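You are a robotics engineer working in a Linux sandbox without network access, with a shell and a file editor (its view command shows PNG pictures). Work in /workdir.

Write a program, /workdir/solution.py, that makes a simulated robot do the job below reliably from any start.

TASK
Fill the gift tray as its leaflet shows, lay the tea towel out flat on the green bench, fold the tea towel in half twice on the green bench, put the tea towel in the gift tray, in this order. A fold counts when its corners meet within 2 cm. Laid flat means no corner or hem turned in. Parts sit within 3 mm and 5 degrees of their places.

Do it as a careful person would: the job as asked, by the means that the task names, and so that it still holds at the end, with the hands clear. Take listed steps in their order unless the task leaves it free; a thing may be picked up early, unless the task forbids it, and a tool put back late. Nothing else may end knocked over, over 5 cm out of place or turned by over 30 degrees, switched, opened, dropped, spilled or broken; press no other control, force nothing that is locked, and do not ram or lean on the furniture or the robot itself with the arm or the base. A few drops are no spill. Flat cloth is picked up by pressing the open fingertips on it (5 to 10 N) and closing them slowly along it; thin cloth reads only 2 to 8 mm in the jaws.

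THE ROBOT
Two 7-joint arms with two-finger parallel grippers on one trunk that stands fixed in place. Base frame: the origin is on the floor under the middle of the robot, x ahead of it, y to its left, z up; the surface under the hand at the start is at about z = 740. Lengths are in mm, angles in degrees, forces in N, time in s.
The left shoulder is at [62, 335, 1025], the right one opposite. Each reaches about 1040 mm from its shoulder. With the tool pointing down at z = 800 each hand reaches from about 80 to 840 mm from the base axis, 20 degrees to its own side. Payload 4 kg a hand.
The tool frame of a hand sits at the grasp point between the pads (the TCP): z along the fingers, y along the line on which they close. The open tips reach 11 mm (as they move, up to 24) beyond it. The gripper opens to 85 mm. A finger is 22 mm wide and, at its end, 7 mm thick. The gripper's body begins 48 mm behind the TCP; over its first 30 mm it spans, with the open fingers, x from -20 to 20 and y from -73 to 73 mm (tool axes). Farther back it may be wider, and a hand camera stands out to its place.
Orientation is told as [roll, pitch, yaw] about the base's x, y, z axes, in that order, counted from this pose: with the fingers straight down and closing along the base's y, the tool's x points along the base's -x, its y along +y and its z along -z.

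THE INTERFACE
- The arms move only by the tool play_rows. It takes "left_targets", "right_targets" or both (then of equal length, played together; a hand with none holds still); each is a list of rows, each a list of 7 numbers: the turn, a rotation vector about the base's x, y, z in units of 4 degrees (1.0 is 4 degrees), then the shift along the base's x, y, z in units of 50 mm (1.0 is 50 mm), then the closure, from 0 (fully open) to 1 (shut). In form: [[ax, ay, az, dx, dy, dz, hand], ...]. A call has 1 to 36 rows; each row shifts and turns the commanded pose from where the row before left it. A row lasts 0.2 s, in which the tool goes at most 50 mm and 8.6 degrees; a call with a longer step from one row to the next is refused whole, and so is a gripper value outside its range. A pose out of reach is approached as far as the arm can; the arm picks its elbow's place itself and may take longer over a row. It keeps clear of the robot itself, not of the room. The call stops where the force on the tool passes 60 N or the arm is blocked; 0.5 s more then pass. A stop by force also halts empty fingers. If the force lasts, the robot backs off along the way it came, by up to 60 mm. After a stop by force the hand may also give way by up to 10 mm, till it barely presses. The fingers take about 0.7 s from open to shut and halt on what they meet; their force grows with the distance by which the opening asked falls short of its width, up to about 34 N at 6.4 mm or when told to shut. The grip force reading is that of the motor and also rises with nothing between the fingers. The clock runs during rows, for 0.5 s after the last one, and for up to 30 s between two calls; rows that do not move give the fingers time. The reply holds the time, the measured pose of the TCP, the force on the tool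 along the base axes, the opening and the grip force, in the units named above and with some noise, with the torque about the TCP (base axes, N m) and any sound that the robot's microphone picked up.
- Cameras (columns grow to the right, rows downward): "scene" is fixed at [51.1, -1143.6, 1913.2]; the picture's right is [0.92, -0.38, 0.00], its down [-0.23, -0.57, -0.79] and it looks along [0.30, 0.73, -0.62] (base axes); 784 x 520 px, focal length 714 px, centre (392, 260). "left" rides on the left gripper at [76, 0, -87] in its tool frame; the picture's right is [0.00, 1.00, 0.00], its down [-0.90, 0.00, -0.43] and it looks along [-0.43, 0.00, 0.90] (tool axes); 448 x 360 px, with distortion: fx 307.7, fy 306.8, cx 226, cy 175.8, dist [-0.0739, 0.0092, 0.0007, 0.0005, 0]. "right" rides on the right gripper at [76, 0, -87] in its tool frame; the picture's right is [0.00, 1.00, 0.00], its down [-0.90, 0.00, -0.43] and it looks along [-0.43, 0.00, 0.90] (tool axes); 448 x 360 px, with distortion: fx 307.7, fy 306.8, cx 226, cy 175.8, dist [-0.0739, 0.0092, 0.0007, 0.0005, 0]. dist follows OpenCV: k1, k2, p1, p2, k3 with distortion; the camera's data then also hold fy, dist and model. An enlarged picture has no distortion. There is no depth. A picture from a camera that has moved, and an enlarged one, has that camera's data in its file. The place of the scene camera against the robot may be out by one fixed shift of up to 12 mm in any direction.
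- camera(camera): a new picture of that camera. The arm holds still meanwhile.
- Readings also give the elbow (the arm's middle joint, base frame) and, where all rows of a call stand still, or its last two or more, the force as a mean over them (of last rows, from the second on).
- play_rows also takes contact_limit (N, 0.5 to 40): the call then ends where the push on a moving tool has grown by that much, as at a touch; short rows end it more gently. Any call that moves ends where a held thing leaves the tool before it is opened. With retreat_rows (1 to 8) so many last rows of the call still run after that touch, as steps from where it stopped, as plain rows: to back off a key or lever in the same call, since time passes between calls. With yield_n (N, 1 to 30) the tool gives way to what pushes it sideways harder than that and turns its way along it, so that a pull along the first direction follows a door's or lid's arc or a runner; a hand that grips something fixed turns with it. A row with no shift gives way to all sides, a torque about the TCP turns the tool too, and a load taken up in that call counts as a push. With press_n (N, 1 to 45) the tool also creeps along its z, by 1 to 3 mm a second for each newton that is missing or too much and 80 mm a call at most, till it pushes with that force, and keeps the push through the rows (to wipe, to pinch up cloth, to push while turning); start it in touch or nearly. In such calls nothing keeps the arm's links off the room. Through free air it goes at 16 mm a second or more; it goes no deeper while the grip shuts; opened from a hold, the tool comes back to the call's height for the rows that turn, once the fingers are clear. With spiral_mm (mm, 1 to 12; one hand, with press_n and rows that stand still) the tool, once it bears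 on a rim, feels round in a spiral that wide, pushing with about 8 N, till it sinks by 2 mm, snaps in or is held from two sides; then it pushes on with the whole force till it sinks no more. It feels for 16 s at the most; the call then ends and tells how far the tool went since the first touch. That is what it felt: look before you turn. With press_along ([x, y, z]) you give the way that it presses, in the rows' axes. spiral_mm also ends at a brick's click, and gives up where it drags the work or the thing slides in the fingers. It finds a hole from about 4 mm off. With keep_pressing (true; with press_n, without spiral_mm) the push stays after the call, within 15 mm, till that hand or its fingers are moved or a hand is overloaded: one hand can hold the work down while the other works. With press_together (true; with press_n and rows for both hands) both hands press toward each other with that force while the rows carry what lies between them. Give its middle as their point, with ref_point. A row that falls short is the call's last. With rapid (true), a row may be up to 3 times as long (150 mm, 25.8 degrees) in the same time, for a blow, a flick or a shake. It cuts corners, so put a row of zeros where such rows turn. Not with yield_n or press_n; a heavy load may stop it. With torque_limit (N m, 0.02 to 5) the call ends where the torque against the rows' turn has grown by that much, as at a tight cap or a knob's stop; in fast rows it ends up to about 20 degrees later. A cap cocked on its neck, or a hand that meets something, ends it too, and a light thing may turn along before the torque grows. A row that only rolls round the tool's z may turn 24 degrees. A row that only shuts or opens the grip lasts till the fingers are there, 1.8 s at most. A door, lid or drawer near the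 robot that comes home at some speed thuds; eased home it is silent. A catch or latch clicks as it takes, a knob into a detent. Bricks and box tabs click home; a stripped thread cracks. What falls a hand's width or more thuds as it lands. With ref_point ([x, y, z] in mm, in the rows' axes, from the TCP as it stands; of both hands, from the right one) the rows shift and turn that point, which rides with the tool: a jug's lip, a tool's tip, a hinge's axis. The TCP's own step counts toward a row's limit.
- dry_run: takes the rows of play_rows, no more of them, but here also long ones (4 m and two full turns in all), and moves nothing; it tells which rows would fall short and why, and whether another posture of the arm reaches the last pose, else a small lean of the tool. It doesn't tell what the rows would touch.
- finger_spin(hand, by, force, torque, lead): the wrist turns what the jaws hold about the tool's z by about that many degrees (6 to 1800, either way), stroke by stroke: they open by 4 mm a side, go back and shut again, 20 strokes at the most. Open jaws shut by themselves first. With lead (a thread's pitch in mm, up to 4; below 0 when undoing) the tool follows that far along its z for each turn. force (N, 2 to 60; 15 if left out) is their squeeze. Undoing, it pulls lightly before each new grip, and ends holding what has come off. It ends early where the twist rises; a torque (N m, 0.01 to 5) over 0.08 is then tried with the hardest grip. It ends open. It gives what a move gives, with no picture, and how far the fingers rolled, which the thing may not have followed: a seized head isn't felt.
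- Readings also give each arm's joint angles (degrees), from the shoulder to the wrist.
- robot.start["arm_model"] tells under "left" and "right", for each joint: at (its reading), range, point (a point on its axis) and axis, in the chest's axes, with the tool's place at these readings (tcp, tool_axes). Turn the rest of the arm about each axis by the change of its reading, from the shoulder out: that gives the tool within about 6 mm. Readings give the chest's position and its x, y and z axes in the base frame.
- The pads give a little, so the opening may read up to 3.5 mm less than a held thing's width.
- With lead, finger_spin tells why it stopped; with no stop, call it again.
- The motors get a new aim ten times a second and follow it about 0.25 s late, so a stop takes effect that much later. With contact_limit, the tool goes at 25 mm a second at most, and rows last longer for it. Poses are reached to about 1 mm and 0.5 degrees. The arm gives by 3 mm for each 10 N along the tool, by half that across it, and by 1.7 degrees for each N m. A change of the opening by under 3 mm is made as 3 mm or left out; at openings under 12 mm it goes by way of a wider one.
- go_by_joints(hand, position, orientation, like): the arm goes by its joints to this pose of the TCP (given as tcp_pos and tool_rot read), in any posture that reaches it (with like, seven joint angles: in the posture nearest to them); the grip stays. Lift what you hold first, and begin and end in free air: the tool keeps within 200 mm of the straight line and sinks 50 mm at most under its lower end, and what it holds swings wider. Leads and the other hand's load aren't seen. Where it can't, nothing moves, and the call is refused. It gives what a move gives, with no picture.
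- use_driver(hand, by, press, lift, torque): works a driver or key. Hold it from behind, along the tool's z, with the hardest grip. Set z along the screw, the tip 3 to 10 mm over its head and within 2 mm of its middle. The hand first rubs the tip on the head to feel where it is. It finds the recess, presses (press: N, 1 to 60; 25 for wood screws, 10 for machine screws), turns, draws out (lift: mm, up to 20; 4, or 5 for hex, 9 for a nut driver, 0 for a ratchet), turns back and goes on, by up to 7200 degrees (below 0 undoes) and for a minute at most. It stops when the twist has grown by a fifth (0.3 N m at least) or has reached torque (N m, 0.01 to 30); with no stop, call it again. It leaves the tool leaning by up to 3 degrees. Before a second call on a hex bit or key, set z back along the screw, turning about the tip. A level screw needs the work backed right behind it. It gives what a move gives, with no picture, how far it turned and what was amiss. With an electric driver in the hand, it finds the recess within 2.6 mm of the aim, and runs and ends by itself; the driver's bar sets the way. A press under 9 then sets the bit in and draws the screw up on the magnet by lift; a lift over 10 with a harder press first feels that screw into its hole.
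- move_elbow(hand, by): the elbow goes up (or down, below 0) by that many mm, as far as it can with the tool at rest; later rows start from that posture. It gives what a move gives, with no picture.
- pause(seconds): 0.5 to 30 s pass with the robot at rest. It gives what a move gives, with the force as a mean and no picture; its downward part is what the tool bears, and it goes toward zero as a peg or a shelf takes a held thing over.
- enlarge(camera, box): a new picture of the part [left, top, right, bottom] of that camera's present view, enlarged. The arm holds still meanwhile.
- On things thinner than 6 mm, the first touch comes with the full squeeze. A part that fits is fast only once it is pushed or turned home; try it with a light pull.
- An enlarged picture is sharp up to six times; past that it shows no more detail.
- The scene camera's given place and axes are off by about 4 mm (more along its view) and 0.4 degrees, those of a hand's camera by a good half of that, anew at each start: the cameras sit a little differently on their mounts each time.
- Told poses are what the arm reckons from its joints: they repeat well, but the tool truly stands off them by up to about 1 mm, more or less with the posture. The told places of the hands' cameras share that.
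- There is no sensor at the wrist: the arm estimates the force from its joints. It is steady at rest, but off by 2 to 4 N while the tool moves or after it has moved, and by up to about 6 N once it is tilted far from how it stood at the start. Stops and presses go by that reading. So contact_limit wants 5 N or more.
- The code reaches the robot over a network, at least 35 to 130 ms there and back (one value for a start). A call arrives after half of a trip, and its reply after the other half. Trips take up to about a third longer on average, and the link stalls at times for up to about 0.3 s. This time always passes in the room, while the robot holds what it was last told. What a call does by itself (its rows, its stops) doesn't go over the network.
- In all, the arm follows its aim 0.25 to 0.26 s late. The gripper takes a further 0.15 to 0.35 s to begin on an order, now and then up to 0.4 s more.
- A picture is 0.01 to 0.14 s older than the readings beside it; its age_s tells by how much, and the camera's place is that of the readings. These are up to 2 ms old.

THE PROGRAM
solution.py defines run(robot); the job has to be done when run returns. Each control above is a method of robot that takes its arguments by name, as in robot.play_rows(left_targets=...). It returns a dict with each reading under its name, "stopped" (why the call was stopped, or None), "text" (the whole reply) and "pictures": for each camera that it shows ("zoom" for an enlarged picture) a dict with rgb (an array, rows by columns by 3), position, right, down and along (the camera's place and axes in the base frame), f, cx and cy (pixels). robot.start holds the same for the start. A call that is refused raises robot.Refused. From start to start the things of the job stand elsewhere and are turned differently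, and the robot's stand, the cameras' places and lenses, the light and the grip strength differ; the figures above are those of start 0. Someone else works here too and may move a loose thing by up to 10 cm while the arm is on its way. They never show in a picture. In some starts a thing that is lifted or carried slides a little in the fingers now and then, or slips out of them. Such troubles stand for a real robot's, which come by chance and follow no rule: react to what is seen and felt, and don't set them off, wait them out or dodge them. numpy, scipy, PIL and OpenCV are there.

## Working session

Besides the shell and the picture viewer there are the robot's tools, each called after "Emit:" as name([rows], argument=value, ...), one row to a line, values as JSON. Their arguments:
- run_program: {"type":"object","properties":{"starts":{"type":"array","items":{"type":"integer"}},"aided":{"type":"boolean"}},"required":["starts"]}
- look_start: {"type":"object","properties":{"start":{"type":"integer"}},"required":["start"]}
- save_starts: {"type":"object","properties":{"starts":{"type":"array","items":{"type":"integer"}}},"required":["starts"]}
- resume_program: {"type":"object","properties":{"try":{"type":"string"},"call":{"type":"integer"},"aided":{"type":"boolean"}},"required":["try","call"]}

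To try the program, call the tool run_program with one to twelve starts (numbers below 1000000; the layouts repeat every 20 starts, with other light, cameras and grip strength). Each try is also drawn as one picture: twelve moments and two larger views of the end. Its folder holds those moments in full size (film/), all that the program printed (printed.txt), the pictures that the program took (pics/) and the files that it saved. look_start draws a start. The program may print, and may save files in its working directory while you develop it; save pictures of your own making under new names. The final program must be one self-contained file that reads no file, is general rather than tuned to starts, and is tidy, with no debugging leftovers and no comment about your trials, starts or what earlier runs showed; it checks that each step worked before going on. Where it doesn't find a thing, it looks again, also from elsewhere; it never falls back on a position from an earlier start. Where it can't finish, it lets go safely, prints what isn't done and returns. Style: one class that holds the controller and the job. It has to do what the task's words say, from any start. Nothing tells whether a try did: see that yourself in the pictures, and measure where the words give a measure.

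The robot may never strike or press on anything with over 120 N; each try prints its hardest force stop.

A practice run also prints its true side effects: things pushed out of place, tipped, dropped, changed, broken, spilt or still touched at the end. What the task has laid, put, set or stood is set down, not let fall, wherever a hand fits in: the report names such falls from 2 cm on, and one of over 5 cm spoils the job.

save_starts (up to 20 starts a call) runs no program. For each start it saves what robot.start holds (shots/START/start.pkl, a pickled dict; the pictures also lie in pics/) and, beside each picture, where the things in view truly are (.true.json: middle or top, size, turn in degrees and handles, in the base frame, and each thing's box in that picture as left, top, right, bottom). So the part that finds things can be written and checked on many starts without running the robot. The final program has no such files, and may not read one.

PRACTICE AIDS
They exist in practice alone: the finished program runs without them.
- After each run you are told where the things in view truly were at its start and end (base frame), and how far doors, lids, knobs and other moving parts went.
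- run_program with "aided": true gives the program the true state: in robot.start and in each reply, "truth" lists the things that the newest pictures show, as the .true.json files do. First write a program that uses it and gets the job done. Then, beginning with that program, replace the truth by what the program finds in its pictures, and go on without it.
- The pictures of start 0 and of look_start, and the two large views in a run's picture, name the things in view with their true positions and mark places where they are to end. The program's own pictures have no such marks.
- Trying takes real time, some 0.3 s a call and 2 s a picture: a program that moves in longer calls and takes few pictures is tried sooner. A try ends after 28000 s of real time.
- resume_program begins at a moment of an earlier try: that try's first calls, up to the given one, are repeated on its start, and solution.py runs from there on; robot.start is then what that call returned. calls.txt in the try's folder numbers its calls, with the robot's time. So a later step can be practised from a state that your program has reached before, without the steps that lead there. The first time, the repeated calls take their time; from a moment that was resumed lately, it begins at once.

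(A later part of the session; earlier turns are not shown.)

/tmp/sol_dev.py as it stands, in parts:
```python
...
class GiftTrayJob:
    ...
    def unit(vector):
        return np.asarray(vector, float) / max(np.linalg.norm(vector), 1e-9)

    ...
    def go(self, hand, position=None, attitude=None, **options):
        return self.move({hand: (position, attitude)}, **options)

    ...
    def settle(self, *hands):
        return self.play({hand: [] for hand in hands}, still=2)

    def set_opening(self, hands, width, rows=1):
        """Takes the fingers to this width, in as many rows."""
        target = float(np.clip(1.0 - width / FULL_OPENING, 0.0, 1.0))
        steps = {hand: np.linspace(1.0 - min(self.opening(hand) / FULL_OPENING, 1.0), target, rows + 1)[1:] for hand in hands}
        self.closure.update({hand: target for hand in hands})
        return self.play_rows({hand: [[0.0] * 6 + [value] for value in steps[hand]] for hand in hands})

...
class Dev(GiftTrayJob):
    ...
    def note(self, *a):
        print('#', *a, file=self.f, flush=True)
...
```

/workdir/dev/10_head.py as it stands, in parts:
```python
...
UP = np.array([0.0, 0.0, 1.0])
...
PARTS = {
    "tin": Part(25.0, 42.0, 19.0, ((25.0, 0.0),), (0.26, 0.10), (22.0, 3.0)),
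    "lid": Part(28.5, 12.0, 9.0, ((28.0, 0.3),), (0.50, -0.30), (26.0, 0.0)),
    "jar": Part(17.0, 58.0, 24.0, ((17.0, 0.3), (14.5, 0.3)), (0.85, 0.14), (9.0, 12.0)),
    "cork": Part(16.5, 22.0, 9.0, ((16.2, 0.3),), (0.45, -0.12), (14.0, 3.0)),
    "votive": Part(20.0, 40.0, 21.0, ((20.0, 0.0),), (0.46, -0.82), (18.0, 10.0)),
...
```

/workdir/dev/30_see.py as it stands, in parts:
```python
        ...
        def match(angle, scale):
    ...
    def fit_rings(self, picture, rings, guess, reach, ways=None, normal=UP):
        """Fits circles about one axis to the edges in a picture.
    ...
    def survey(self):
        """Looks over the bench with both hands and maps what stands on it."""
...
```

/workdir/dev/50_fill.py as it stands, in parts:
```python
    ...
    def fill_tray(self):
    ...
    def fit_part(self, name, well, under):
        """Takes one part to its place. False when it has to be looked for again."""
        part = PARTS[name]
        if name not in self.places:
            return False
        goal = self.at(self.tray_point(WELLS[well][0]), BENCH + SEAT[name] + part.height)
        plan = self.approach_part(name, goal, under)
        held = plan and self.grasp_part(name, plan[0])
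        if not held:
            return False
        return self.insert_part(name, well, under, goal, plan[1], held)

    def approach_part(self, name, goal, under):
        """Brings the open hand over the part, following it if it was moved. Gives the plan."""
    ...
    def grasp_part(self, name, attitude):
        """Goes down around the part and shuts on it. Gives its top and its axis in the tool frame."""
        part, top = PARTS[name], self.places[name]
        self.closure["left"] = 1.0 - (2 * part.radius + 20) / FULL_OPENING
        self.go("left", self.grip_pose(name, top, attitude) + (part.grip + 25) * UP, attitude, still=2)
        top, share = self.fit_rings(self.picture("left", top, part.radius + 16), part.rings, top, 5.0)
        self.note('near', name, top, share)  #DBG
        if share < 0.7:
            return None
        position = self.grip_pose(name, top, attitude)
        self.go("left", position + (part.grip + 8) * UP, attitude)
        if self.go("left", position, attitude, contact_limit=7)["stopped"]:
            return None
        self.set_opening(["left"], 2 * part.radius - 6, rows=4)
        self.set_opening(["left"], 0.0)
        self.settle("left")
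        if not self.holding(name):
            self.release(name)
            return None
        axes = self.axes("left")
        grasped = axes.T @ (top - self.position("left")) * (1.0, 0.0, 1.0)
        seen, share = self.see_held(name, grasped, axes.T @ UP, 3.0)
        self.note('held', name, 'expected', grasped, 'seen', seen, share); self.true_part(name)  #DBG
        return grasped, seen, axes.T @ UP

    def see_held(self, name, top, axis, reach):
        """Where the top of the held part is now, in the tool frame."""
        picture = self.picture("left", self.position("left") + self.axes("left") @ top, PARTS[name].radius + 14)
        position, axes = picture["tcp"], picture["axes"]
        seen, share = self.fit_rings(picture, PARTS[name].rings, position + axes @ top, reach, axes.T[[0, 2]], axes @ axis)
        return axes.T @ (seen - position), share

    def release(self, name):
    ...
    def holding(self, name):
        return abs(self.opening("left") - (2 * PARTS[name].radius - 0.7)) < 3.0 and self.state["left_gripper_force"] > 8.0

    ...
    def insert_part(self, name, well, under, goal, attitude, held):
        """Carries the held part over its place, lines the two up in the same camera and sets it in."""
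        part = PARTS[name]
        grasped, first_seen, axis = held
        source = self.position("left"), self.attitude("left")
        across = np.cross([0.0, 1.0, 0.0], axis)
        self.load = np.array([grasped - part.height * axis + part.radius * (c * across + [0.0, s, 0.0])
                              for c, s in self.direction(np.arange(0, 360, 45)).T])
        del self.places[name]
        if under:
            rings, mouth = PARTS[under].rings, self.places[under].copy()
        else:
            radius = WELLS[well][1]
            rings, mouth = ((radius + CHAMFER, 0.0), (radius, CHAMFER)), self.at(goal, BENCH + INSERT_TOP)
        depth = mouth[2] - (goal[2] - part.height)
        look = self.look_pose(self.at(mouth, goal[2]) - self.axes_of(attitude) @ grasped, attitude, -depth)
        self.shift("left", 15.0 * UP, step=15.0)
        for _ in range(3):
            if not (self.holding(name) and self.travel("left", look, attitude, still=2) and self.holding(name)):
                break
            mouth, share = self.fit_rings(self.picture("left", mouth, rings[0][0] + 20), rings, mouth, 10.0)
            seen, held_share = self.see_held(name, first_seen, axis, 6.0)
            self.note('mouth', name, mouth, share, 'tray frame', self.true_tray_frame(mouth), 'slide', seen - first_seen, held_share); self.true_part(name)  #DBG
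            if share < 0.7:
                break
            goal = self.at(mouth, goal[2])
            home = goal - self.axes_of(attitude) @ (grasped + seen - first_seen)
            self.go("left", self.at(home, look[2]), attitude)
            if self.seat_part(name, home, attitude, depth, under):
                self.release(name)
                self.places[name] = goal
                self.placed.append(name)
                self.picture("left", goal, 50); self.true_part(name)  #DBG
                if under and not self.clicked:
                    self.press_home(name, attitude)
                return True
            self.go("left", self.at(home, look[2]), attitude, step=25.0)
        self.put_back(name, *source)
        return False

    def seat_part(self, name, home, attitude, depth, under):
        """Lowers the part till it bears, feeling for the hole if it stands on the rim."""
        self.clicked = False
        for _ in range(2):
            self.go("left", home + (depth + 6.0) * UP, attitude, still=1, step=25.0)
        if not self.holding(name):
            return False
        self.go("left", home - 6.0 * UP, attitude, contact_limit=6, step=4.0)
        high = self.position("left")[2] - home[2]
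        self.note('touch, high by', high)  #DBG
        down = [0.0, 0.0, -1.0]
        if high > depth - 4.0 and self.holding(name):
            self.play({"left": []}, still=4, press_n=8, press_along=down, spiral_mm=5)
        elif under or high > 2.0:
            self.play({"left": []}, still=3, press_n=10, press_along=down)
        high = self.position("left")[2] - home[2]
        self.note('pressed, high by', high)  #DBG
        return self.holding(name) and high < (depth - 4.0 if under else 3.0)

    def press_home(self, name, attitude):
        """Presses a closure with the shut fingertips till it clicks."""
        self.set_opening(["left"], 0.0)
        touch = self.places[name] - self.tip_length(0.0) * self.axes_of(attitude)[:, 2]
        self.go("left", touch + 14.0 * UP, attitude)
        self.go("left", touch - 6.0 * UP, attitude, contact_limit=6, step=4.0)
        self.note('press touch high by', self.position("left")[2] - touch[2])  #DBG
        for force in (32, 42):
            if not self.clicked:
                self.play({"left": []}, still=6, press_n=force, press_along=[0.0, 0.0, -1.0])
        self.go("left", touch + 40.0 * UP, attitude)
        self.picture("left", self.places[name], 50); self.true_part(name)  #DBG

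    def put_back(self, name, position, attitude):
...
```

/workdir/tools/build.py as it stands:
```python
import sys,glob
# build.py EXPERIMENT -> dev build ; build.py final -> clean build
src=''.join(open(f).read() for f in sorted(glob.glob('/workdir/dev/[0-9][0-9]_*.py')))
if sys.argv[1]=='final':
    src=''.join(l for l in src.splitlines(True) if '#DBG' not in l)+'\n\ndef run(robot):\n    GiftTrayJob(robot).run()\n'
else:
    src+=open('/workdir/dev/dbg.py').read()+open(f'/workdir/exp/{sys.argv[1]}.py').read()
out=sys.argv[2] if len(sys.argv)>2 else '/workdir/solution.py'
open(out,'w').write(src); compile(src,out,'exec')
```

```bash
cd /workdir && for s in 19 9 21 22; do echo == $s; grep "heard" runs/007_start$s/log.txt | cut -c1-160; done; awk '/mouth lid/{f=1} f&&/^\[|TRUE/{print; n++} n>19{exit}' runs/007_start22/log.txt | sed 's/head pan.*65.2\]//; s/j3=.*ey=[0-9]*//' | cut -c1-210;  awk '/mouth cork/{f=1} f&&/^\[|TRUE/{print; n++} n>17{exit}' runs/007_start22/log.txt | sed 's/head pan.*65.2\]//; s/j3=.*ey=[0-9]*//' | cut -c1-210
```

```text
== 19
[60 t74] {'contact_limit': 6} L p[384.5 408.3 804.3] a[90 0 0] F[-0.8 2.4 -0.6] o56.4 g40.3 j3=-2 j7=100 ey=387 heard: snap | stopped in row 6 (left hand): the 
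== 9
[130 t152] {'contact_limit': 6} L p[488.0 248.8 818.2] a[90 0 0] F[-1.8 0.5 1.9] o0.0 g26.5 j3=5 j7=84 ey=278 heard: snap | stopped in row 6 (left hand): the fo
== 21
[192 t238] {'press_n': 32, 'press_along': [0.0, 0.0, -1.0]} L p[422.5 448.3 816.1] a[90 0 0] F[-5.4 0.0 32.5] o0.0 g31.5 j3=-4 j7=104 ey=411 heard: snap
== 22
[90 t109]  L p[500.0 236.2 804.3] a[90 0 0] F[0.8 0.5 -1.5] o68.3 g0.0 j3=-2 j7=77 ey=288 head pan, tilt: [20.1, 65.2] | heard: snap
[232 t258] {'press_n': 32, 'press_along': [0.0, 0.0, -1.0]} L p[415.1 240.6 842.7] a[90 0 -1] F[-2.0 1.6 30.9] o0.0 g20.0 j3=26 j7=96 ey=231 head pan, tilt: [20
# TRUE lid [429.0, 235.0, 826.0] [820.0, 832.0] tilt 1 yaw -7.0
[85 t102]  L p[499.7 237.0 841.9] a[90 0 0] F[0.6 0.2 -1.3] o55.9 g29.3  
[86 t103]  L p[498.7 235.8 819.1] a[90 0 0] F[1.1 -0.9 -0.3] o55.9 g29.5  
[87 t104]  L p[499.5 237.1 819.1] a[90 0 0] F[0.7 -0.6 -1.0] o55.9 g29.3  
[88 t105] {'contact_limit': 6} L p[499.7 236.5 804.7] a[90 0 0] F[0.8 -0.1 -0.1] o55.9 g29.5   | stopped in row 6 (left hand): the force on the tool changed by as much as was asked; the commanded pose now lies 
[89 t106] {'press_n': 10, 'press_along': [0.0, 0.0, -1.0]} L p[500.2 236.2 804.2] a[90 0 0] F[-1.8 0.6 11.1] o55.9 g29.2  
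[90 t109]  L p[500.0 236.2 804.3] a[90 0 0] F[0.8 0.5 -1.5] o68.3 g0.0   | heard: snap
[91 t110]  L p[500.1 236.2 804.3] a[90 0 0] F[0.7 0.5 -1.5] o68.3 g0.0  
[92 t111]  L p[499.1 236.6 821.7] a[90 0 0] F[0.8 -0.4 -1.1] o68.3 g0.1  
# TRUE lid [500.0, 235.0, 788.0] [782.0, 794.0] tilt 0 yaw -7.0
[94 t112]  L p[499.0 236.5 880.1] a[90 0 0] F[0.8 1.1 -2.1] o68.3 g0.0  
[95 t114]  L p[498.9 236.4 886.6] a[90 0 0] F[2.1 -0.8 -2.0] o85.3 g0.1  
[96 t115]  L p[445.9 129.5 887.5] a[90 0 0] F[0.6 -0.4 -1.5] o85.3 g0.1  
# TRUE jar [445.0, 133.0, 769.0] [740.0, 798.0] tilt 0 yaw -34.0
[99 t117]  L p[445.6 132.8 845.9] a[90 0 0] F[0.9 0.7 -0.6] o54.3 g0.1  
[101 t118]  L p[444.7 132.9 829.0] a[90 0 0] F[2.4 0.0 -0.1] o54.3 g0.1  
[102 t120] {'contact_limit': 7} L p[445.2 133.7 797.4] a[90 0 0] F[0.2 -0.2 -0.2] o54.3 g0.0  
[103 t122]  L p[445.1 133.7 797.6] a[90 0 0] F[0.1 -0.2 -0.2] o34.0 g17.4  
[104 t124]  L p[445.1 133.7 797.7] a[90 0 0] F[0.1 -0.2 -0.2] o34.0 g29.3  
[105 t125]  L p[445.1 133.7 797.7] a[90 0 0] F[0.1 -0.1 -0.2] o34.0 g29.1  
# TRUE cork [482.0, 237.0, 846.0] [835.0, 857.0] tilt 0 yaw -174.0
[220 t243]  L p[413.6 236.7 872.9] a[90 0 0] F[2.2 0.0 -1.7] o32.7 g29.1  
[221 t244]  L p[412.5 236.8 853.1] a[90 0 0] F[1.2 -1.4 -0.1] o32.7 g29.5  
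[222 t245]  L p[414.0 236.3 853.2] a[90 0 0] F[0.9 -1.2 -0.2] o32.7 g29.3  
[223 t246] {'contact_limit': 6} L p[413.9 236.7 842.8] a[90 0 0] F[0.0 -0.4 0.7] o32.7 g29.5   | stopped in row 5 (left hand): the force on the tool changed by as much as was asked; the commanded pose now lies 
[224 t247] {'press_n': 10, 'press_along': [0.0, 0.0, -1.0]} L p[414.5 236.2 841.4] a[90 0 0] F[-0.5 0.3 8.4] o32.7 g29.0  
[225 t250]  L p[414.5 236.2 841.7] a[90 0 0] F[0.8 -0.1 -0.7] o43.5 g0.2  
[226 t251]  L p[414.5 236.2 841.7] a[90 0 0] F[0.7 0.0 -0.6] o43.5 g0.1  
[227 t252]  L p[414.3 236.6 860.3] a[90 0 0] F[0.4 -1.2 -1.3] o43.5 g0.0  
# TRUE cork [414.0, 236.0, 809.0] [798.0, 820.0] tilt 0 yaw -158.0
[229 t253]  L p[414.4 236.6 860.4] a[90 0 0] F[0.4 -1.3 -1.2] o0.0 g21.2  
[230 t254]  L p[413.4 240.9 856.2] a[90 0 0] F[2.2 -0.1 -0.4] o0.0 g21.0  
[231 t256] {'contact_limit': 6} L p[414.1 241.0 844.6] a[90 0 0] F[0.4 0.1 -0.7] o0.0 g20.9   | stopped in row 6 (left hand): the force on the tool changed by as much as was asked; the commanded pose now lies o
[232 t258] {'press_n': 32, 'press_along': [0.0, 0.0, -1.0]} L p[415.1 240.6 842.7] a[90 0 -1] F[-2.0 1.6 30.9] o0.0 g20.0   | heard: snap
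[233 t258]  L p[411.4 241.3 869.0] a[90 0 0] F[0.1 -1.0 -1.9] o0.0 g20.6  
# TRUE cork [414.0, 236.0, 808.0] [797.0, 819.0] tilt 0 yaw -158.0
[235 t260]  L p[411.3 241.6 880.4] a[90 0 0] F[0.2 -1.7 -1.2] o0.0 g20.9  
[236 t263]  L p[267.0 118.7 879.4] a[70 -8 0] F[1.1 -0.9 -0.1] o84.8 g0.1  
```

```bash
cd /workdir && python3 - <<'E'
def sub(f,a,b):
    s=open(f).read(); assert s.count(a)==1,(f,a,s.count(a)); open(f,'w').write(s.replace(a,b))
f='dev/50_fill.py'
sub(f,'''        plan = self.approach_part(name, goal, under)
        held = plan and self.grasp_part(name, plan[0])
        if not held:
            return False
        return self.insert_part(name, well, under, goal, plan[1], held)
''','''        for _ in range(3):
            plan = self.approach_part(name, goal, under)
            if plan is None:
                return False
            held = self.grasp_part(name, plan[0])
            if held is not None:
                return self.insert_part(name, well, under, goal, plan[1], held)
        return False
''')
sub(f,'''        seen, share = self.see_held(name, grasped, axes.T @ UP, 3.0)
        self.note('held', name, 'expected', grasped, 'seen', seen, share); self.true_part(name)  #DBG
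        return grasped, seen, axes.T @ UP

    def see_held(self, name, top, axis, reach):
        """Where the top of the held part is now, in the tool frame."""
        picture = self.picture("left", self.position("left") + self.axes("left") @ top, PARTS[name].radius + 14)
        position, axes = picture["tcp"], picture["axes"]
        seen, share = self.fit_rings(picture, PARTS[name].rings, position + axes @ top, reach, axes.T[[0, 2]], axes @ axis)
        return axes.T @ (seen - position), share
''','''        return grasped, self.sag(name, grasped, axes.T @ UP), axes.T @ UP

    def sag(self, name, top, axis):
        """How far the held part shows below where it was taken; its distance from the camera is left open."""
        picture = self.picture("left", self.position("left") + self.axes("left") @ top, PARTS[name].radius + 18)
        top, axis = picture["tcp"] + picture["axes"] @ top, picture["axes"] @ axis
        ways = np.array([-axis, 0.3 * self.unit(top - picture["position"])])
        seen, share = self.fit_rings(picture, PARTS[name].rings, top + 4.0 * ways[0], 8.0, ways, axis)
        self.note('sag', name, np.linalg.lstsq(ways.T, seen - top, rcond=None)[0], share); self.true_part(name)  #DBG
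        return np.linalg.lstsq(ways.T, seen - top, rcond=None)[0][0]
''')
sub(f,'grasped, first_seen, axis = held','grasped, first_sag, axis = held')
sub(f,'''            seen, held_share = self.see_held(name, first_seen, axis, 6.0)
            self.note('mouth', name, mouth, share, 'tray frame', self.true_tray_frame(mouth), 'slide', seen - first_seen, held_share); self.true_part(name)  #DBG
''','''            slide = max(self.sag(name, grasped, axis) - first_sag, 0.0)
            self.note('mouth', name, mouth, share, 'tray frame', self.true_tray_frame(mouth), 'slide', round(slide, 1))  #DBG
''')
sub(f,'(grasped + seen - first_seen)','(grasped - slide * axis)')
sub(f,'''                self.places[name] = goal
                self.placed.append(name)
                self.picture("left", goal, 50); self.true_part(name)  #DBG
                if under and not self.clicked:
                    self.press_home(name, attitude)
                return True
''','''                return self.confirm_part(name, under, goal, attitude)
''')
sub(f,'''        for _ in range(2):
            self.go("left", home + (depth + 6.0) * UP, attitude, still=1, step=25.0)
''','''        self.go("left", home + (depth + 10.0) * UP, attitude, step=25.0)
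        self.go("left", home + (depth + 6.0) * UP, attitude, still=1)
''')
sub(f,'if high > depth - 4.0 and self.holding(name):','if high > max(depth - 6.0, 5.0) and self.holding(name):')
sub(f,'return self.holding(name) and high < (depth - 4.0 if under else 3.0)','return self.holding(name) and high < (5.0 if under else 3.5)')
sub(f,'''    def press_home(self, name, attitude):
        """Presses a closure with the shut fingertips till it clicks."""
        self.set_opening(["left"], 0.0)
        touch = self.places[name] -''','''    def confirm_part(self, name, under, goal, attitude):
        """Checks that a part that was let go stands in its place, and presses a closure till it clicks."""
        self.settle("left")
        top, share = self.fit_rings(self.picture("left", goal, PARTS[name].radius + 16), PARTS[name].rings, goal, 7.0)
        self.note('placed', name, top - goal, share, 'clicked', self.clicked); self.true_part(name)  #DBG
        if share < 0.65 or np.linalg.norm(top - goal) > 5.0:
            return False
        self.places[name] = goal
        if under and not self.clicked:
            self.press_home(name, attitude)
            if not self.clicked:
                return False
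        self.placed.append(name)
        return True

    def press_home(self, name, attitude):
        """Presses a closure with the shut fingertips till it clicks."""
        self.set_opening(["left"], 0.0)
        touch = self.places[name] -''')
sub(f,'''        self.picture("left", self.places[name], 50); self.true_part(name)  #DBG
''','')
E
cat > exp/fill.py <<'E'
def experiment(j):
    j.fill_tray()
    j.note('FILLED at call', j.n)
    j.survey()
E
python3 tools/build.py fill
```

```text
(no output)
```

Emit:
run_program(starts=[0,1,3,4,5,7,13,18,22,9], aided=true)

```text
start 0: the program ran to its end; ended at 240 s after 195 calls; force stops 0; side effects: none; picture: runs/008_start0/film.png
truly, at the start (base frame, mm): gift tray middle [436.0, 373.0, 755.0], turned -92.0 degrees; candle tin middle [603.0, 113.0, 761.0], turned -79.0 degrees; match jar middle [356.0, 89.0, 769.0], turned 130.0 degrees; beeswax votive middle [308.0, 178.0, 765.0], turned 158.0 degrees; tin lid middle [488.0, 142.0, 746.0], turned 108.0 degrees; jar cork middle [391.0, 176.0, 751.0], turned -174.0 degrees; tea towel middle [435.0, -54.0, 763.0], its own corners [[561.0, 17.0, 753.0], [537.0, -62.0, 741.0], [348.0, -102.0, 741.0], [433.0, 23.0, 751.0]], 20% lying open; green bench top [588.0, -194.0, 740.0], turned -90.0 degrees; gift tray top [437.0, 411.0, 744.0], turned -92.0 degrees; gift tray leaflet middle [773.0, 224.0, 873.0], turned -82.0 degrees
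truly, at the end (base frame, mm): gift tray middle [436.0, 373.0, 755.0], turned -92.0 degrees; candle tin middle [516.0, 275.0, 769.0], turned -79.0 degrees; match jar middle [429.0, 278.0, 777.0], turned 130.0 degrees; beeswax votive middle [308.0, 178.0, 765.0], turned 158.0 degrees; tin lid middle [516.0, 275.0, 787.0], turned 109.0 degrees; jar cork middle [429.0, 278.0, 809.0], turned -174.0 degrees; tea towel middle [435.0, -54.0, 763.0], its own corners [[561.0, 17.0, 753.0], [537.0, -62.0, 741.0], [348.0, -102.0, 741.0], [433.0, 23.0, 751.0]], 20% lying open; green bench top [588.0, -194.0, 740.0], turned -90.0 degrees; gift tray top [438.0, 411.0, 744.0], turned -92.0 degrees; yellow t-shirt middle [472.0, -518.0, 775.0], its own corners (two of the hem, then the upper outer ends) [[392.0, -514.0, 743.0], [468.0, -496.0, 742.0], [490.0, -617.0, 741.0], [412.0, -446.0, 743.0]], the middle of its top edge [565.0, -571.0, 742.0], 17% lying open
CRASH tion.py", line 835, in run
    try: experiment(j)
         ~~~~~~~~~~^^^
  File "solution.py", line 858, in experiment
    j.fill_tray()
    ~~~~~~~~~~~^^
  File "solution.py", line 578, in fill_tray
    raise Failed(f"the {name} is not in its place")
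<run_path>.Failed: the cork is not in its place

start 1: the program ran to its end; ended at 103 s after 63 calls; force stops 0; side effects: none; picture: runs/008_start1/film.png
truly, at the start (base frame, mm): gift tray middle [509.0, 356.0, 755.0], turned 93.0 degrees; candle tin middle [545.0, 151.0, 761.0], turned -72.0 degrees; match jar middle [358.0, 141.0, 769.0], turned 81.0 degrees; beeswax votive middle [314.0, 205.0, 765.0], turned 47.0 degrees; tin lid middle [436.0, 141.0, 746.0], turned 93.0 degrees; jar cork middle [321.0, 311.0, 751.0], turned -13.0 degrees; tea towel middle [457.0, -82.0, 760.0], its own corners [[534.0, 54.0, 754.0], [547.0, -41.0, 741.0], [427.0, -246.0, 743.0], [496.0, -16.0, 783.0]], 25% lying open; green bench top [638.0, -194.0, 740.0], turned -90.0 degrees; gift tray top [512.0, 318.0, 744.0], turned 93.0 degrees; gift tray leaflet middle [785.0, 253.0, 873.0], turned -91.0 degrees; yellow t-shirt middle [522.0, -519.0, 775.0], its own corners (two of the hem, then the upper outer ends) [[442.0, -514.0, 743.0], [518.0, -496.0, 742.0], [540.0, -617.0, 741.0], [462.0, -446.0, 743.0]], the middle of its top edge [615.0, -571.0, 742.0], 17% lying open
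truly, at the end (base frame, mm): gift tray middle [503.0, 357.0, 755.0], turned 92.0 degrees; candle tin middle [418.0, 451.0, 769.0], turned -103.0 degrees; match jar middle [358.0, 141.0, 769.0], turned 81.0 degrees; beeswax votive middle [314.0, 205.0, 765.0], turned 47.0 degrees; tin lid middle [436.0, 141.0, 746.0], turned 93.0 degrees; jar cork middle [321.0, 311.0, 751.0], turned -13.0 degrees; tea towel middle [457.0, -82.0, 760.0], its own corners [[534.0, 54.0, 754.0], [547.0, -41.0, 741.0], [427.0, -246.0, 743.0], [496.0, -16.0, 783.0]], 25% lying open; green bench top [638.0, -194.0, 740.0], turned -90.0 degrees; gift tray top [504.0, 319.0, 744.0], turned 92.0 degrees; yellow t-shirt middle [522.0, -519.0, 775.0], its own corners (two of the hem, then the upper outer ends) [[442.0, -514.0, 743.0], [518.0, -496.0, 742.0], [540.0, -617.0, 741.0], [462.0, -446.0, 743.0]], the middle of its top edge [615.0, -571.0, 742.0], 17% lying open
CRASH , goal, under)
  File "solution.py", line 637, in approach_part
    pick, put = self.plan_part(name, goal, under)
                ~~~~~~~~~~~~~~^^^^^^^^^^^^^^^^^^^
  File "solution.py", line 609, in plan_part
    raise Failed(f"the {name} is out of reach")
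<run_path>.Failed: the tin is out of reach

start 3: the program ran to its end; ended at 260 s after 206 calls; force stops 0; side effects: none; picture: runs/008_start3/film.png
truly, at the start (base frame, mm): gift tray middle [486.0, 416.0, 755.0], turned -84.0 degrees; candle tin middle [650.0, 171.0, 761.0], turned -101.0 degrees; match jar middle [466.0, 186.0, 769.0], turned 72.0 degrees; beeswax votive middle [402.0, 202.0, 765.0], turned -80.0 degrees; tin lid middle [570.0, 169.0, 746.0], turned -107.0 degrees; jar cork middle [333.0, 101.0, 751.0], turned -178.0 degrees; tea towel middle [436.0, -28.0, 757.0], its own corners [[546.0, 92.0, 755.0], [538.0, 6.0, 751.0], [345.0, -95.0, 741.0], [296.0, 12.0, 741.0]], 29% lying open; green bench top [638.0, -144.0, 740.0], turned -90.0 degrees; gift tray top [483.0, 454.0, 744.0], turned -84.0 degrees; gift tray leaflet middle [804.0, 318.0, 873.0], turned -93.0 degrees
truly, at the end (base frame, mm): gift tray middle [486.0, 417.0, 755.0], turned -84.0 degrees; candle tin middle [577.0, 330.0, 769.0], turned -161.0 degrees; match jar middle [491.0, 321.0, 777.0], turned 42.0 degrees; beeswax votive middle [402.0, 202.0, 765.0], turned -80.0 degrees; tin lid middle [577.0, 330.0, 787.0], turned -97.0 degrees; jar cork middle [492.0, 322.0, 809.0], turned -178.0 degrees; tea towel middle [436.0, -28.0, 757.0], its own corners [[546.0, 92.0, 755.0], [538.0, 6.0, 751.0], [345.0, -95.0, 741.0], [296.0, 12.0, 741.0]], 29% lying open; green bench top [638.0, -144.0, 740.0], turned -90.0 degrees; gift tray top [482.0, 455.0, 744.0], turned -84.0 degrees; yellow t-shirt middle [522.0, -469.0, 775.0], its own corners (two of the hem, then the upper outer ends) [[442.0, -464.0, 743.0], [518.0, -446.0, 742.0], [540.0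, -567.0, 741.0], [462.0, -396.0, 743.0]], the middle of its top edge [615.0, -521.0, 742.0], 17% lying open
CRASH tion.py", line 835, in run
    try: experiment(j)
         ~~~~~~~~~~^^^
  File "solution.py", line 858, in experiment
    j.fill_tray()
    ~~~~~~~~~~~^^
  File "solution.py", line 578, in fill_tray
    raise Failed(f"the {name} is not in its place")
<run_path>.Failed: the cork is not in its place

start 4: the program ran to its end; ended at 208 s after 171 calls; force stops 0; side effects: none; picture: runs/008_start4/film.png
truly, at the start (base frame, mm): gift tray middle [456.0, 333.0, 755.0], turned -87.0 degrees; candle tin middle [567.0, 114.0, 761.0], turned -103.0 degrees; match jar middle [483.0, 37.0, 769.0], turned -36.0 degrees; beeswax votive middle [295.0, 69.0, 765.0], turned -123.0 degrees; tin lid middle [628.0, 12.0, 746.0], turned -86.0 degrees; jar cork middle [282.0, -18.0, 751.0], turned -81.0 degrees; tea towel middle [407.0, -127.0, 763.0], its own corners [[506.0, -31.0, 757.0], [509.0, -123.0, 741.0], [307.0, -185.0, 741.0], [397.0, -77.0, 764.0]], 20% lying open; green bench top [588.0, -244.0, 740.0], turned -90.0 degrees; gift tray top [454.0, 371.0, 744.0], turned -87.0 degrees; gift tray leaflet middle [821.0, 108.0, 873.0], turned -91.0 degrees
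truly, at the end (base frame, mm): gift tray middle [455.0, 334.0, 755.0], turned -87.0 degrees; candle tin middle [541.0, 241.0, 769.0], turned -102.0 degrees; match jar middle [456.0, 238.0, 777.0], turned -36.0 degrees; beeswax votive middle [375.0, 235.0, 773.0], turned -123.0 degrees; tin lid middle [541.0, 241.0, 787.0], turned -86.0 degrees; jar cork middle [456.0, 238.0, 808.0], turned -80.0 degrees; tea towel middle [407.0, -127.0, 763.0], its own corners [[506.0, -31.0, 757.0], [509.0, -123.0, 741.0], [307.0, -185.0, 741.0], [397.0, -77.0, 764.0]], 20% lying open; gift tray top [453.0, 372.0, 744.0], turned -87.0 degrees; yellow t-shirt middle [472.0, -568.0, 775.0], its own corners (two of the hem, then the upper outer ends) [[392.0, -564.0, 743.0], [468.0, -546.0, 742.0], [490.0, -667.0, 741.0], [412.0, -496.0, 743.0]], the middle of its top edge [565.0, -621.0, 742.0], 17% lying open

start 5: the program ran to its end; ended at 197 s after 172 calls; force stops 0; side effects: none; picture: runs/008_start5/film.png
truly, at the start (base frame, mm): gift tray middle [494.0, 339.0, 755.0], turned -90.0 degrees; candle tin middle [576.0, 91.0, 761.0], turned -126.0 degrees; match jar middle [413.0, 147.0, 769.0], turned -83.0 degrees; beeswax votive middle [321.0, 18.0, 765.0], turned 176.0 degrees; tin lid middle [437.0, 70.0, 746.0], turned 3.0 degrees; jar cork middle [612.0, 3.0, 751.0], turned -109.0 degrees; tea towel middle [428.0, -133.0, 760.0], its own corners [[508.0, 2.0, 750.0], [534.0, -90.0, 741.0], [348.0, -255.0, 741.0], [469.0, -86.0, 783.0]], 26% lying open; green bench top [588.0, -244.0, 740.0], turned -90.0 degrees; gift tray top [494.0, 377.0, 744.0], turned -90.0 degrees; gift tray leaflet middle [778.0, 116.0, 873.0], turned -89.0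 degrees
truly, at the end (base frame, mm): gift tray middle [494.0, 341.0, 755.0], turned -89.0 degrees; candle tin middle [578.0, 245.0, 769.0], turned -126.0 degrees; match jar middle [491.0, 245.0, 777.0], turned -83.0 degrees; beeswax votive middle [411.0, 244.0, 773.0], turned 176.0 degrees; tin lid middle [578.0, 245.0, 787.0], turned 3.0 degrees; jar cork middle [491.0, 245.0, 808.0], turned -109.0 degrees; tea towel middle [428.0, -133.0, 760.0], its own corners [[508.0, 2.0, 750.0], [534.0, -90.0, 741.0], [348.0, -255.0, 741.0], [469.0, -86.0, 783.0]], 26% lying open; green bench top [588.0, -244.0, 740.0], turned -90.0 degrees; gift tray top [494.0, 379.0, 744.0], turned -89.0 degrees; yellow t-shirt middle [472.0, -568.0, 775.0], its own corners (two of the hem, then the upper outer ends) [[392.0, -564.0, 743.0], [468.0, -546.0, 742.0], [490.0, -667.0, 741.0], [412.0, -496.0, 743.0]], the middle of its top edge [565.0, -621.0, 742.0], 17% lying open

start 7: the program ran to its end; ended at 187 s after 173 calls; force stops 0; side effects: none; picture: runs/008_start7/film.png
truly, at the start (base frame, mm): gift tray middle [419.0, 304.0, 755.0], turned -96.0 degrees; candle tin middle [538.0, 96.0, 761.0], turned -69.0 degrees; match jar middle [608.0, 135.0, 769.0], turned -74.0 degrees; beeswax votive middle [452.0, 69.0, 765.0], turned 117.0 degrees; tin lid middle [286.0, 15.0, 746.0], turned -87.0 degrees; jar cork middle [370.0, 39.0, 751.0], turned 32.0 degrees; tea towel middle [380.0, -123.0, 761.0], its own corners [[476.0, -21.0, 751.0], [485.0, -76.0, 746.0], [312.0, -248.0, 741.0], [407.0, -42.0, 762.0]], 21% lying open; green bench top [588.0, -244.0, 740.0], turned -90.0 degrees; gift tray top [422.0, 342.0, 744.0], turned -96.0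 degrees; gift tray leaflet middle [761.0, 136.0, 873.0], turned -94.0 degrees
truly, at the end (base frame, mm): gift tray middle [419.0, 304.0, 755.0], turned -96.0 degrees; candle tin middle [491.0, 201.0, 769.0], turned -69.0 degrees; match jar middle [406.0, 209.0, 777.0], turned -74.0 degrees; beeswax votive middle [325.0, 217.0, 773.0], turned 117.0 degrees; tin lid middle [491.0, 201.0, 787.0], turned -87.0 degrees; jar cork middle [406.0, 209.0, 808.0], turned 32.0 degrees; tea towel middle [380.0, -123.0, 761.0], its own corners [[476.0, -21.0, 751.0], [485.0, -76.0, 746.0], [312.0, -248.0, 741.0], [407.0, -42.0, 762.0]], 21% lying open; gift tray top [423.0, 342.0, 744.0], turned -96.0 degrees; yellow t-shirt middle [472.0, -568.0, 775.0], its own corners (two of the hem, then the upper outer ends) [[392.0, -564.0, 743.0], [468.0, -546.0, 742.0], [490.0, -667.0, 741.0], [412.0, -496.0, 743.0]], the middle of its top edge [565.0, -621.0, 742.0], 17% lying open

start 13: the program ran to its end; ended at 303 s after 232 calls; force stops 0; side effects: pressed on wally- with the arm or base; picture: runs/008_start13/film.png
truly, at the start (base frame, mm): gift tray middle [491.0, 321.0, 755.0], turned 93.0 degrees; candle tin middle [649.0, 114.0, 761.0], turned -92.0 degrees; match jar middle [442.0, 52.0, 769.0], turned -8.0 degrees; beeswax votive middle [535.0, 83.0, 765.0], turned -106.0 degrees; tin lid middle [633.0, -72.0, 746.0], turned 35.0 degrees; jar cork middle [337.0, 114.0, 751.0], turned -110.0 degrees; tea towel middle [485.0, -139.0, 760.0], its own corners [[587.0, -34.0, 759.0], [582.0, -112.0, 741.0], [376.0, -218.0, 741.0], [457.0, -72.0, 745.0]], 20% lying open; green bench top [638.0, -244.0, 740.0], turned -90.0 degrees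; gift tray top [493.0, 283.0, 744.0], turned 93.0 degrees; gift tray leaflet middle [851.0, 159.0, 873.0], turned -82.0 degrees; yellow t-shirt middle [522.0, -569.0, 775.0], its own corners (two of the hem, then the upper outer ends) [[442.0, -564.0, 743.0], [518.0, -546.0, 742.0], [540.0, -667.0, 741.0], [462.0, -496.0, 743.0]], the middle of its top edge [615.0, -621.0, 742.0], 17% lying open
truly, at the end (base frame, mm): gift tray middle [483.0, 307.0, 755.0], turned 91.0 degrees; candle tin middle [400.0, 402.0, 769.0], turned -94.0 degrees; match jar middle [486.0, 403.0, 777.0], turned -10.0 degrees; beeswax votive middle [566.0, 404.0, 773.0], turned -105.0 degrees; tin lid middle [400.0, 402.0, 787.0], turned -35.0 degrees; jar cork middle [486.0, 403.0, 808.0], turned -112.0 degrees; tea towel middle [485.0, -139.0, 760.0], its own corners [[587.0, -34.0, 759.0], [582.0, -112.0, 741.0], [376.0, -218.0, 741.0], [457.0, -72.0, 745.0]], 20% lying open; green bench top [638.0, -244.0, 740.0], turned -90.0 degrees; gift tray top [483.0, 269.0, 744.0], turned 91.0 degrees; yellow t-shirt middle [522.0, -569.0, 775.0], its own corners (two of the hem, then the upper outer ends) [[442.0, -564.0, 743.0], [518.0, -546.0, 742.0], [540.0, -667.0, 741.0], [462.0, -496.0, 743.0]], the middle of its top edge [615.0, -621.0, 742.0], 17% lying open

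start 18: the program ran to its end; ended at 476 s after 399 calls; force stops 0; side effects: none; picture: runs/008_start18/film.png
truly, at the start (base frame, mm): gift tray middle [393.0, 368.0, 755.0], turned -92.0 degrees; candle tin middle [572.0, 87.0, 761.0], turned -101.0 degrees; match jar middle [390.0, 186.0, 769.0], turned -75.0 degrees; beeswax votive middle [286.0, 102.0, 765.0], turned 165.0 degrees; tin lid middle [490.0, 127.0, 746.0], turned -94.0 degrees; jar cork middle [381.0, 117.0, 751.0], turned 65.0 degrees; tea towel middle [429.0, -88.0, 761.0], its own corners [[577.0, -52.0, 759.0], [532.0, -127.0, 741.0], [297.0, -128.0, 741.0], [493.0, -107.0, 777.0]], 22% lying open; green bench top [588.0, -194.0, 740.0], turned -90.0 degrees; gift tray top [394.0, 406.0, 744.0], turned -92.0 degrees; gift tray leaflet middle [790.0, 248.0, 873.0], turned -79.0 degrees; yellow t-shirt middle [472.0, -518.0, 775.0], its own corners (two of the hem, then the upper outer ends) [[392.0, -514.0, 743.0], [468.0, -496.0, 742.0], [490.0, -617.0, 741.0], [412.0, -446.0, 743.0]], the middle of its top edge [565.0, -571.0, 742.0], 17% lying open
truly, at the end (base frame, mm): gift tray middle [385.0, 371.0, 755.0], turned -94.0 degrees; candle tin middle [461.0, 270.0, 769.0], turned -55.0 degrees; match jar middle [376.0, 276.0, 777.0], turned -78.0 degrees; beeswax votive middle [296.0, 281.0, 773.0], turned 165.0 degrees; tin lid middle [461.0, 270.0, 787.0], turned -106.0 degrees; jar cork middle [376.0, 276.0, 808.0], turned 65.0 degrees; tea towel middle [429.0, -88.0, 761.0], its own corners [[577.0, -52.0, 759.0], [532.0, -127.0, 741.0], [297.0, -128.0, 741.0], [493.0, -107.0, 777.0]], 22% lying open; green bench top [588.0, -194.0, 740.0],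 turned -90.0 degrees; gift tray top [388.0, 409.0, 744.0], turned -94.0 degrees; yellow t-shirt middle [472.0, -518.0, 775.0], its own corners (two of the hem, then the upper outer ends) [[392.0, -514.0, 743.0], [468.0, -496.0, 742.0], [490.0, -617.0, 741.0], [412.0, -446.0, 743.0]], the middle of its top edge [565.0, -571.0, 742.0], 17% lying open

start 22: the program ran to its end; ended at 195 s after 173 calls; force stops 0; side effects: none; picture: runs/008_start22/film.png
truly, at the start (base frame, mm): gift tray middle [418.0, 330.0, 755.0], turned -91.0 degrees; candle tin middle [558.0, -13.0, 761.0], turned -100.0 degrees; match jar middle [445.0, 133.0, 769.0], turned -34.0 degrees; beeswax votive middle [265.0, 122.0, 765.0], turned 132.0 degrees; tin lid middle [430.0, 39.0, 746.0], turned -7.0 degrees; jar cork middle [348.0, 101.0, 751.0], turned -144.0 degrees; tea towel middle [378.0, -157.0, 763.0], its own corners [[499.0, -80.0, 760.0], [477.0, -181.0, 741.0], [275.0, -191.0, 741.0], [400.0, -77.0, 741.0]], 22% lying open; green bench top [538.0, -244.0, 740.0], turned -90.0 degrees; gift tray top [419.0, 368.0, 744.0], turned -91.0 degrees; gift tray leaflet middle [732.0, 211.0, 873.0], turned -90.0 degrees
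truly, at the end (base frame, mm): gift tray middle [418.0, 331.0, 755.0], turned -91.0 degrees; candle tin middle [499.0, 234.0, 769.0], turned -100.0 degrees; match jar middle [413.0, 235.0, 777.0], turned -35.0 degrees; beeswax votive middle [332.0, 237.0, 773.0], turned 132.0 degrees; tin lid middle [499.0, 234.0, 787.0], turned -7.0 degrees; jar cork middle [413.0, 235.0, 808.0], turned -145.0 degrees; tea towel middle [378.0, -157.0, 763.0], its own corners [[499.0, -80.0, 760.0], [477.0, -181.0, 741.0], [275.0, -191.0, 741.0], [400.0, -77.0, 741.0]], 22% lying open; green bench top [538.0, -244.0, 740.0], turned -90.0 degrees; gift tray top [419.0, 369.0, 744.0], turned -91.0 degrees; yellow t-shirt middle [422.0, -568.0, 775.0], its own corners (two of the hem, then the upper outer ends) [[342.0, -564.0, 743.0], [418.0, -546.0, 742.0], [440.0, -667.0, 741.0], [362.0, -496.0, 743.0]], the middle of its top edge [515.0, -621.0, 742.0], 17% lying open

start 9: the program ran to its end; ended at 366 s after 294 calls; force stops 0; side effects: none; picture: runs/008_start9/film.png
truly, at the start (base frame, mm): gift tray middle [412.0, 346.0, 755.0], turned -94.0 degrees; candle tin middle [548.0, 129.0, 761.0], turned -102.0 degrees; match jar middle [315.0, 144.0, 769.0], turned 77.0 degrees; beeswax votive middle [243.0, 84.0, 765.0], turned 124.0 degrees; tin lid middle [444.0, 99.0, 746.0], turned -137.0 degrees; jar cork middle [224.0, 189.0, 751.0], turned -23.0 degrees; tea towel middle [335.0, -98.0, 759.0], its own corners [[468.0, -8.0, 750.0], [442.0, -95.0, 741.0], [256.0, -148.0, 741.0], [293.0, -19.0, 762.0]], 25% lying open; green bench top [538.0, -194.0, 740.0], turned -90.0 degrees; gift tray top [414.0, 384.0, 744.0], turned -94.0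 degrees; gift tray leaflet middle [701.0, 295.0, 873.0], turned -91.0 degrees
truly, at the end (base frame, mm): gift tray middle [411.0, 347.0, 755.0], turned -95.0 degrees; candle tin middle [485.0, 245.0, 769.0], turned -64.0 degrees; match jar middle [399.0, 252.0, 777.0], turned 76.0 degrees; beeswax votive middle [319.0, 259.0, 773.0], turned 124.0 degrees; tin lid middle [485.0, 245.0, 787.0], turned -139.0 degrees; jar cork middle [399.0, 252.0, 808.0], turned -103.0 degrees; tea towel middle [335.0, -98.0, 759.0], its own corners [[468.0, -8.0, 750.0], [442.0, -95.0, 741.0], [256.0, -148.0, 741.0], [293.0, -19.0, 762.0]], 25% lying open; green bench top [538.0, -194.0, 740.0], turned -90.0 degrees; gift tray top [414.0, 385.0, 744.0], turned -95.0 degrees; yellow t-shirt middle [422.0, -518.0, 775.0], its own corners (two of the hem, then the upper outer ends) [[342.0, -514.0, 743.0], [418.0, -496.0, 742.0], [440.0, -617.0, 741.0], [362.0, -446.0, 743.0]], the middle of its top edge [515.0, -571.0, 742.0], 17% lying open
CRASH on.py", line 835, in run
    try: experiment(j)
         ~~~~~~~~~~^^^
  File "solution.py", line 858, in experiment
    j.fill_tray()
    ~~~~~~~~~~~^^
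  File "solution.py", line 578, in fill_tray
    raise Failed(f"the {name} is not in its place")
<run_path>.Failed: the votive is not in its place
```

```bash
cd /workdir && cat > tools/lg.py <<'E'
import sys,re
# lg.py RUN FROM_REGEX N [all]  : compact view of a log
f=sys.argv[1]; f=f if '/' in f else 'runs/%s_start%s/log.txt'%tuple(f.split(':'))
pat=sys.argv[2]; n=int(sys.argv[3]); mode=sys.argv[4] if len(sys.argv)>4 else ''
skip=int(sys.argv[5]) if len(sys.argv)>5 else 0
on=False;k=0
for l in open(f):
    if not on and re.search(pat,l):
        if skip: skip-=1
        else: on=True
    if not on: continue
    l=l.rstrip()
    if l.startswith('['):
        if mode!='all' and not re.search('heard|left the tool|short|blocked|over 60|passed',l): continue
        l=re.sub(r'head pan, tilt: \[.*?\]','',l); l=re.sub(r'; the commanded pose.*','',l); l=l.replace('the force on the tool changed by as much as was asked','touch').replace("'",'').replace('stopped in row','STOP r').replace('press_along: [0.0, 0.0, -1.0]','dn')
        if 'j' not in mode: l=re.sub(r' j3=\S+ j7=\S+ ey=\S+','',l) if mode!='allj' else l
    elif re.match(r'# (plan|stock|spot|mount|front|travel)',l) and mode!='all': continue
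    elif l.startswith('# saved'): print(l[8:11],end=' '); continue
    print(re.sub(r'(\.\d\d)\d+',r'\1',l.replace('np.float64','').replace('array','').replace('. ',' ').replace('.0,',',').replace('.0]',']'))[:200]); k+=1
    if k>=n: break
E
for s in 0 3; do echo == $s; python3 tools/lg.py 008:$s "mouth cork" 9; done; echo == 1;  python3 tools/lg.py 008:1 "mouth tin" 9; echo == 9; python3 tools/lg.py 008:9 "mouth votive" 7; for s in 0 1 3 4 5 7 13 18 22 9; do grep -e "real time" runs/008_start$s/log.txt; done | xargs; grep -c "left the tool" runs/008*/log.txt | xargs; grep -h placed runs/008*/log.txt | awk '{print $3}' | sort | uniq -c | xargs; grep placed runs/008*/log.txt | sed 's/runs.008_start//; s/.log.txt:# placed//' | cut -c1-50 | sort -k2,2 | awk '{printf "%s | ", $0} NR%3==0{print ""}'
```

```text
== 0
# mouth cork [429  277.2 806 ] 1.0 tray frame [96  -3.6] slide 9.6
# touch, high by -5.91
# pressed, high by -7.41
025 # placed cork [ 0.5 -5.3  0 ] 0.72 clicked False
# TRUE cork [429, 278, 809] [798, 820] tilt 0 yaw -174.0
# tray 0.76 [436 370 268.]
# tray 0.76 [436 370 268.]
# tray 0.76 [436 370 268.]
# tray 0.76 [436 368 268.]
== 3
# mouth cork [490.8 322.5 806 ] 1.0 tray frame [94.5 -5.1] slide 0.0
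# touch, high by 2.40
# pressed, high by 2.20
025 # placed cork [ 0  -5.9  0 ] 0.83 clicked False
# TRUE cork [492, 322, 809] [798, 820] tilt 0 yaw -178.0
# tray 0.75 [486  414  275.5]
# tray 0.75 [486  414  275.5]
# tray 0.75 [486  414  275.5]
# tray 0.75 [486  414  275.5]
== 1
# mouth tin [423.4 448  762 ] 0.85 tray frame [96.4 80.7] slide 0.0
# touch, high by 11.17
# pressed, high by -0.52
009 # placed tin [-5.4  1.9  0 ] 1.0 clicked False
# TRUE tin [418, 451, 769] [748, 790] tilt 0 yaw -103.0
# tray 0.82 [506  352   91.5]
# Traceback (most recent call last):
  File "solution.py", line 835, in run
    try: experiment(j)
== 9
# mouth votive [323.7 255.3 762 ] 0.88 tray frame [ 95.2 -83.4] slide 3.6
# touch, high by 11.81
# pressed, high by -0.08
031 # placed votive [-4.5  3.2  0 ] 1.0 clicked False
# TRUE votive [319, 259, 773] [748, 798] tilt 0 yaw 124.0
# tray 0.82 [412  344  265.5]
033 # over votive [318.9 261.6 780 ] 1.0
# real time 464 # real time 202 # real time 501 # real time 403 # real time 388 # real time 354 # real time 612 # real time 878 # real time 392 # real time 660
runs/008_start0/log.txt:0 runs/008_start1/log.txt:0 runs/008_start13/log.txt:0 runs/008_start18/log.txt:0 runs/008_start22/log.txt:0 runs/008_start3/log.txt:0 runs/008_start4/log.txt:0 runs/008_start5/log.txt:0 runs/008_start7/log.txt:0 runs/008_start9/log.txt:0
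9 cork 9 jar 9 lid 12 tin 7 votive
0 cork [ 0.5 -5.3  0. ] 0.7222222222222222 clicked | 13 cork [0.5 1.1 0. ] 0.8888888888888888 clicked F | 18 cork [0.4 2.2 0. ] 0.8888888888888888 clicked F | 
22 cork [-0.3  2.4  0. ] 0.6666666666666666 clicke | 3 cork [ 0.  -5.9  0. ] 0.8333333333333334 clicked | 4 cork [0.8 2.  0. ] 0.8333333333333334 clicked Fa | 
5 cork [1.4 1.7 0. ] 0.8888888888888888 clicked Fa | 7 cork [1.3 2.  0. ] 0.7777777777777778 clicked Fa | 9 cork [0.9 1.8 0. ] 0.8333333333333334 clicked Fa | 
0 jar [-0.3  0.6  0. ] 1.0 clicked False | 13 jar [0.4 0.5 0. ] 1.0 clicked False | 18 jar [0.6 0.7 0. ] 1.0 clicked False | 
22 jar [-0.   0.1  0. ] 1.0 clicked False | 3 jar [-0.2  0.2  0. ] 1.0 clicked False | 4 jar [-0.3  0.3  0. ] 1.0 clicked False | 
5 jar [0.3 0.  0. ] 1.0 clicked False | 7 jar [-0.2  0.9  0. ] 1.0 clicked False | 9 jar [-0.3  0.3  0. ] 1.0 clicked False | 
0 lid [0.9 0.4 0. ] 1.0 clicked False | 13 lid [0.5 1.5 0. ] 1.0 clicked False | 18 lid [0.9 0.4 0. ] 1.0 clicked False | 
22 lid [1. 0. 0.] 1.0 clicked False | 3 lid [0.9 0.3 0. ] 1.0 clicked False | 4 lid [0.7 0.2 0. ] 1.0 clicked False | 
5 lid [ 1.2 -0.2  0. ] 1.0 clicked False | 7 lid [0.5 0.6 0. ] 1.0 clicked False | 9 lid [0.6 0.3 0. ] 1.0 clicked False | 
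0 tin [ 0.6 -0.2  0. ] 1.0 clicked False | 1 tin [-5.4  1.9  0. ] 1.0 clicked False | 13 tin [ 0.1 -0.   0. ] 1.0 clicked False | 
18 tin [ 0.6 -1.5  0. ] 1.0 clicked False | 18 tin [-4.9 -5.8  0. ] 1.0 clicked False | 18 tin [-5.2  2.4  0. ] 1.0 clicked False | 
22 tin [-0.1 -0.   0. ] 1.0 clicked False | 3 tin [-0.1 -0.6  0. ] 1.0 clicked False | 4 tin [-0.7 -0.3  0. ] 1.0 clicked False | 
5 tin [0.4 0.5 0. ] 1.0 clicked False | 7 tin [ 0.1 -0.4  0. ] 1.0 clicked False | 9 tin [ 0.5 -1.2  0. ] 1.0 clicked False | 
13 votive [-0.3  0.   0. ] 1.0 clicked False | 18 votive [-0.4 -0.7  0. ] 1.0 clicked False | 22 votive [ 0.  -0.3  0. ] 1.0 clicked False | 
4 votive [ 0.2 -0.1  0. ] 1.0 clicked False | 5 votive [0.3 0.1 0. ] 1.0 clicked False | 7 votive [ 0.3 -0.4  0. ] 1.0 clicked False | 
9 votive [-4.5  3.2  0. ] 1.0 clicked False | 
```

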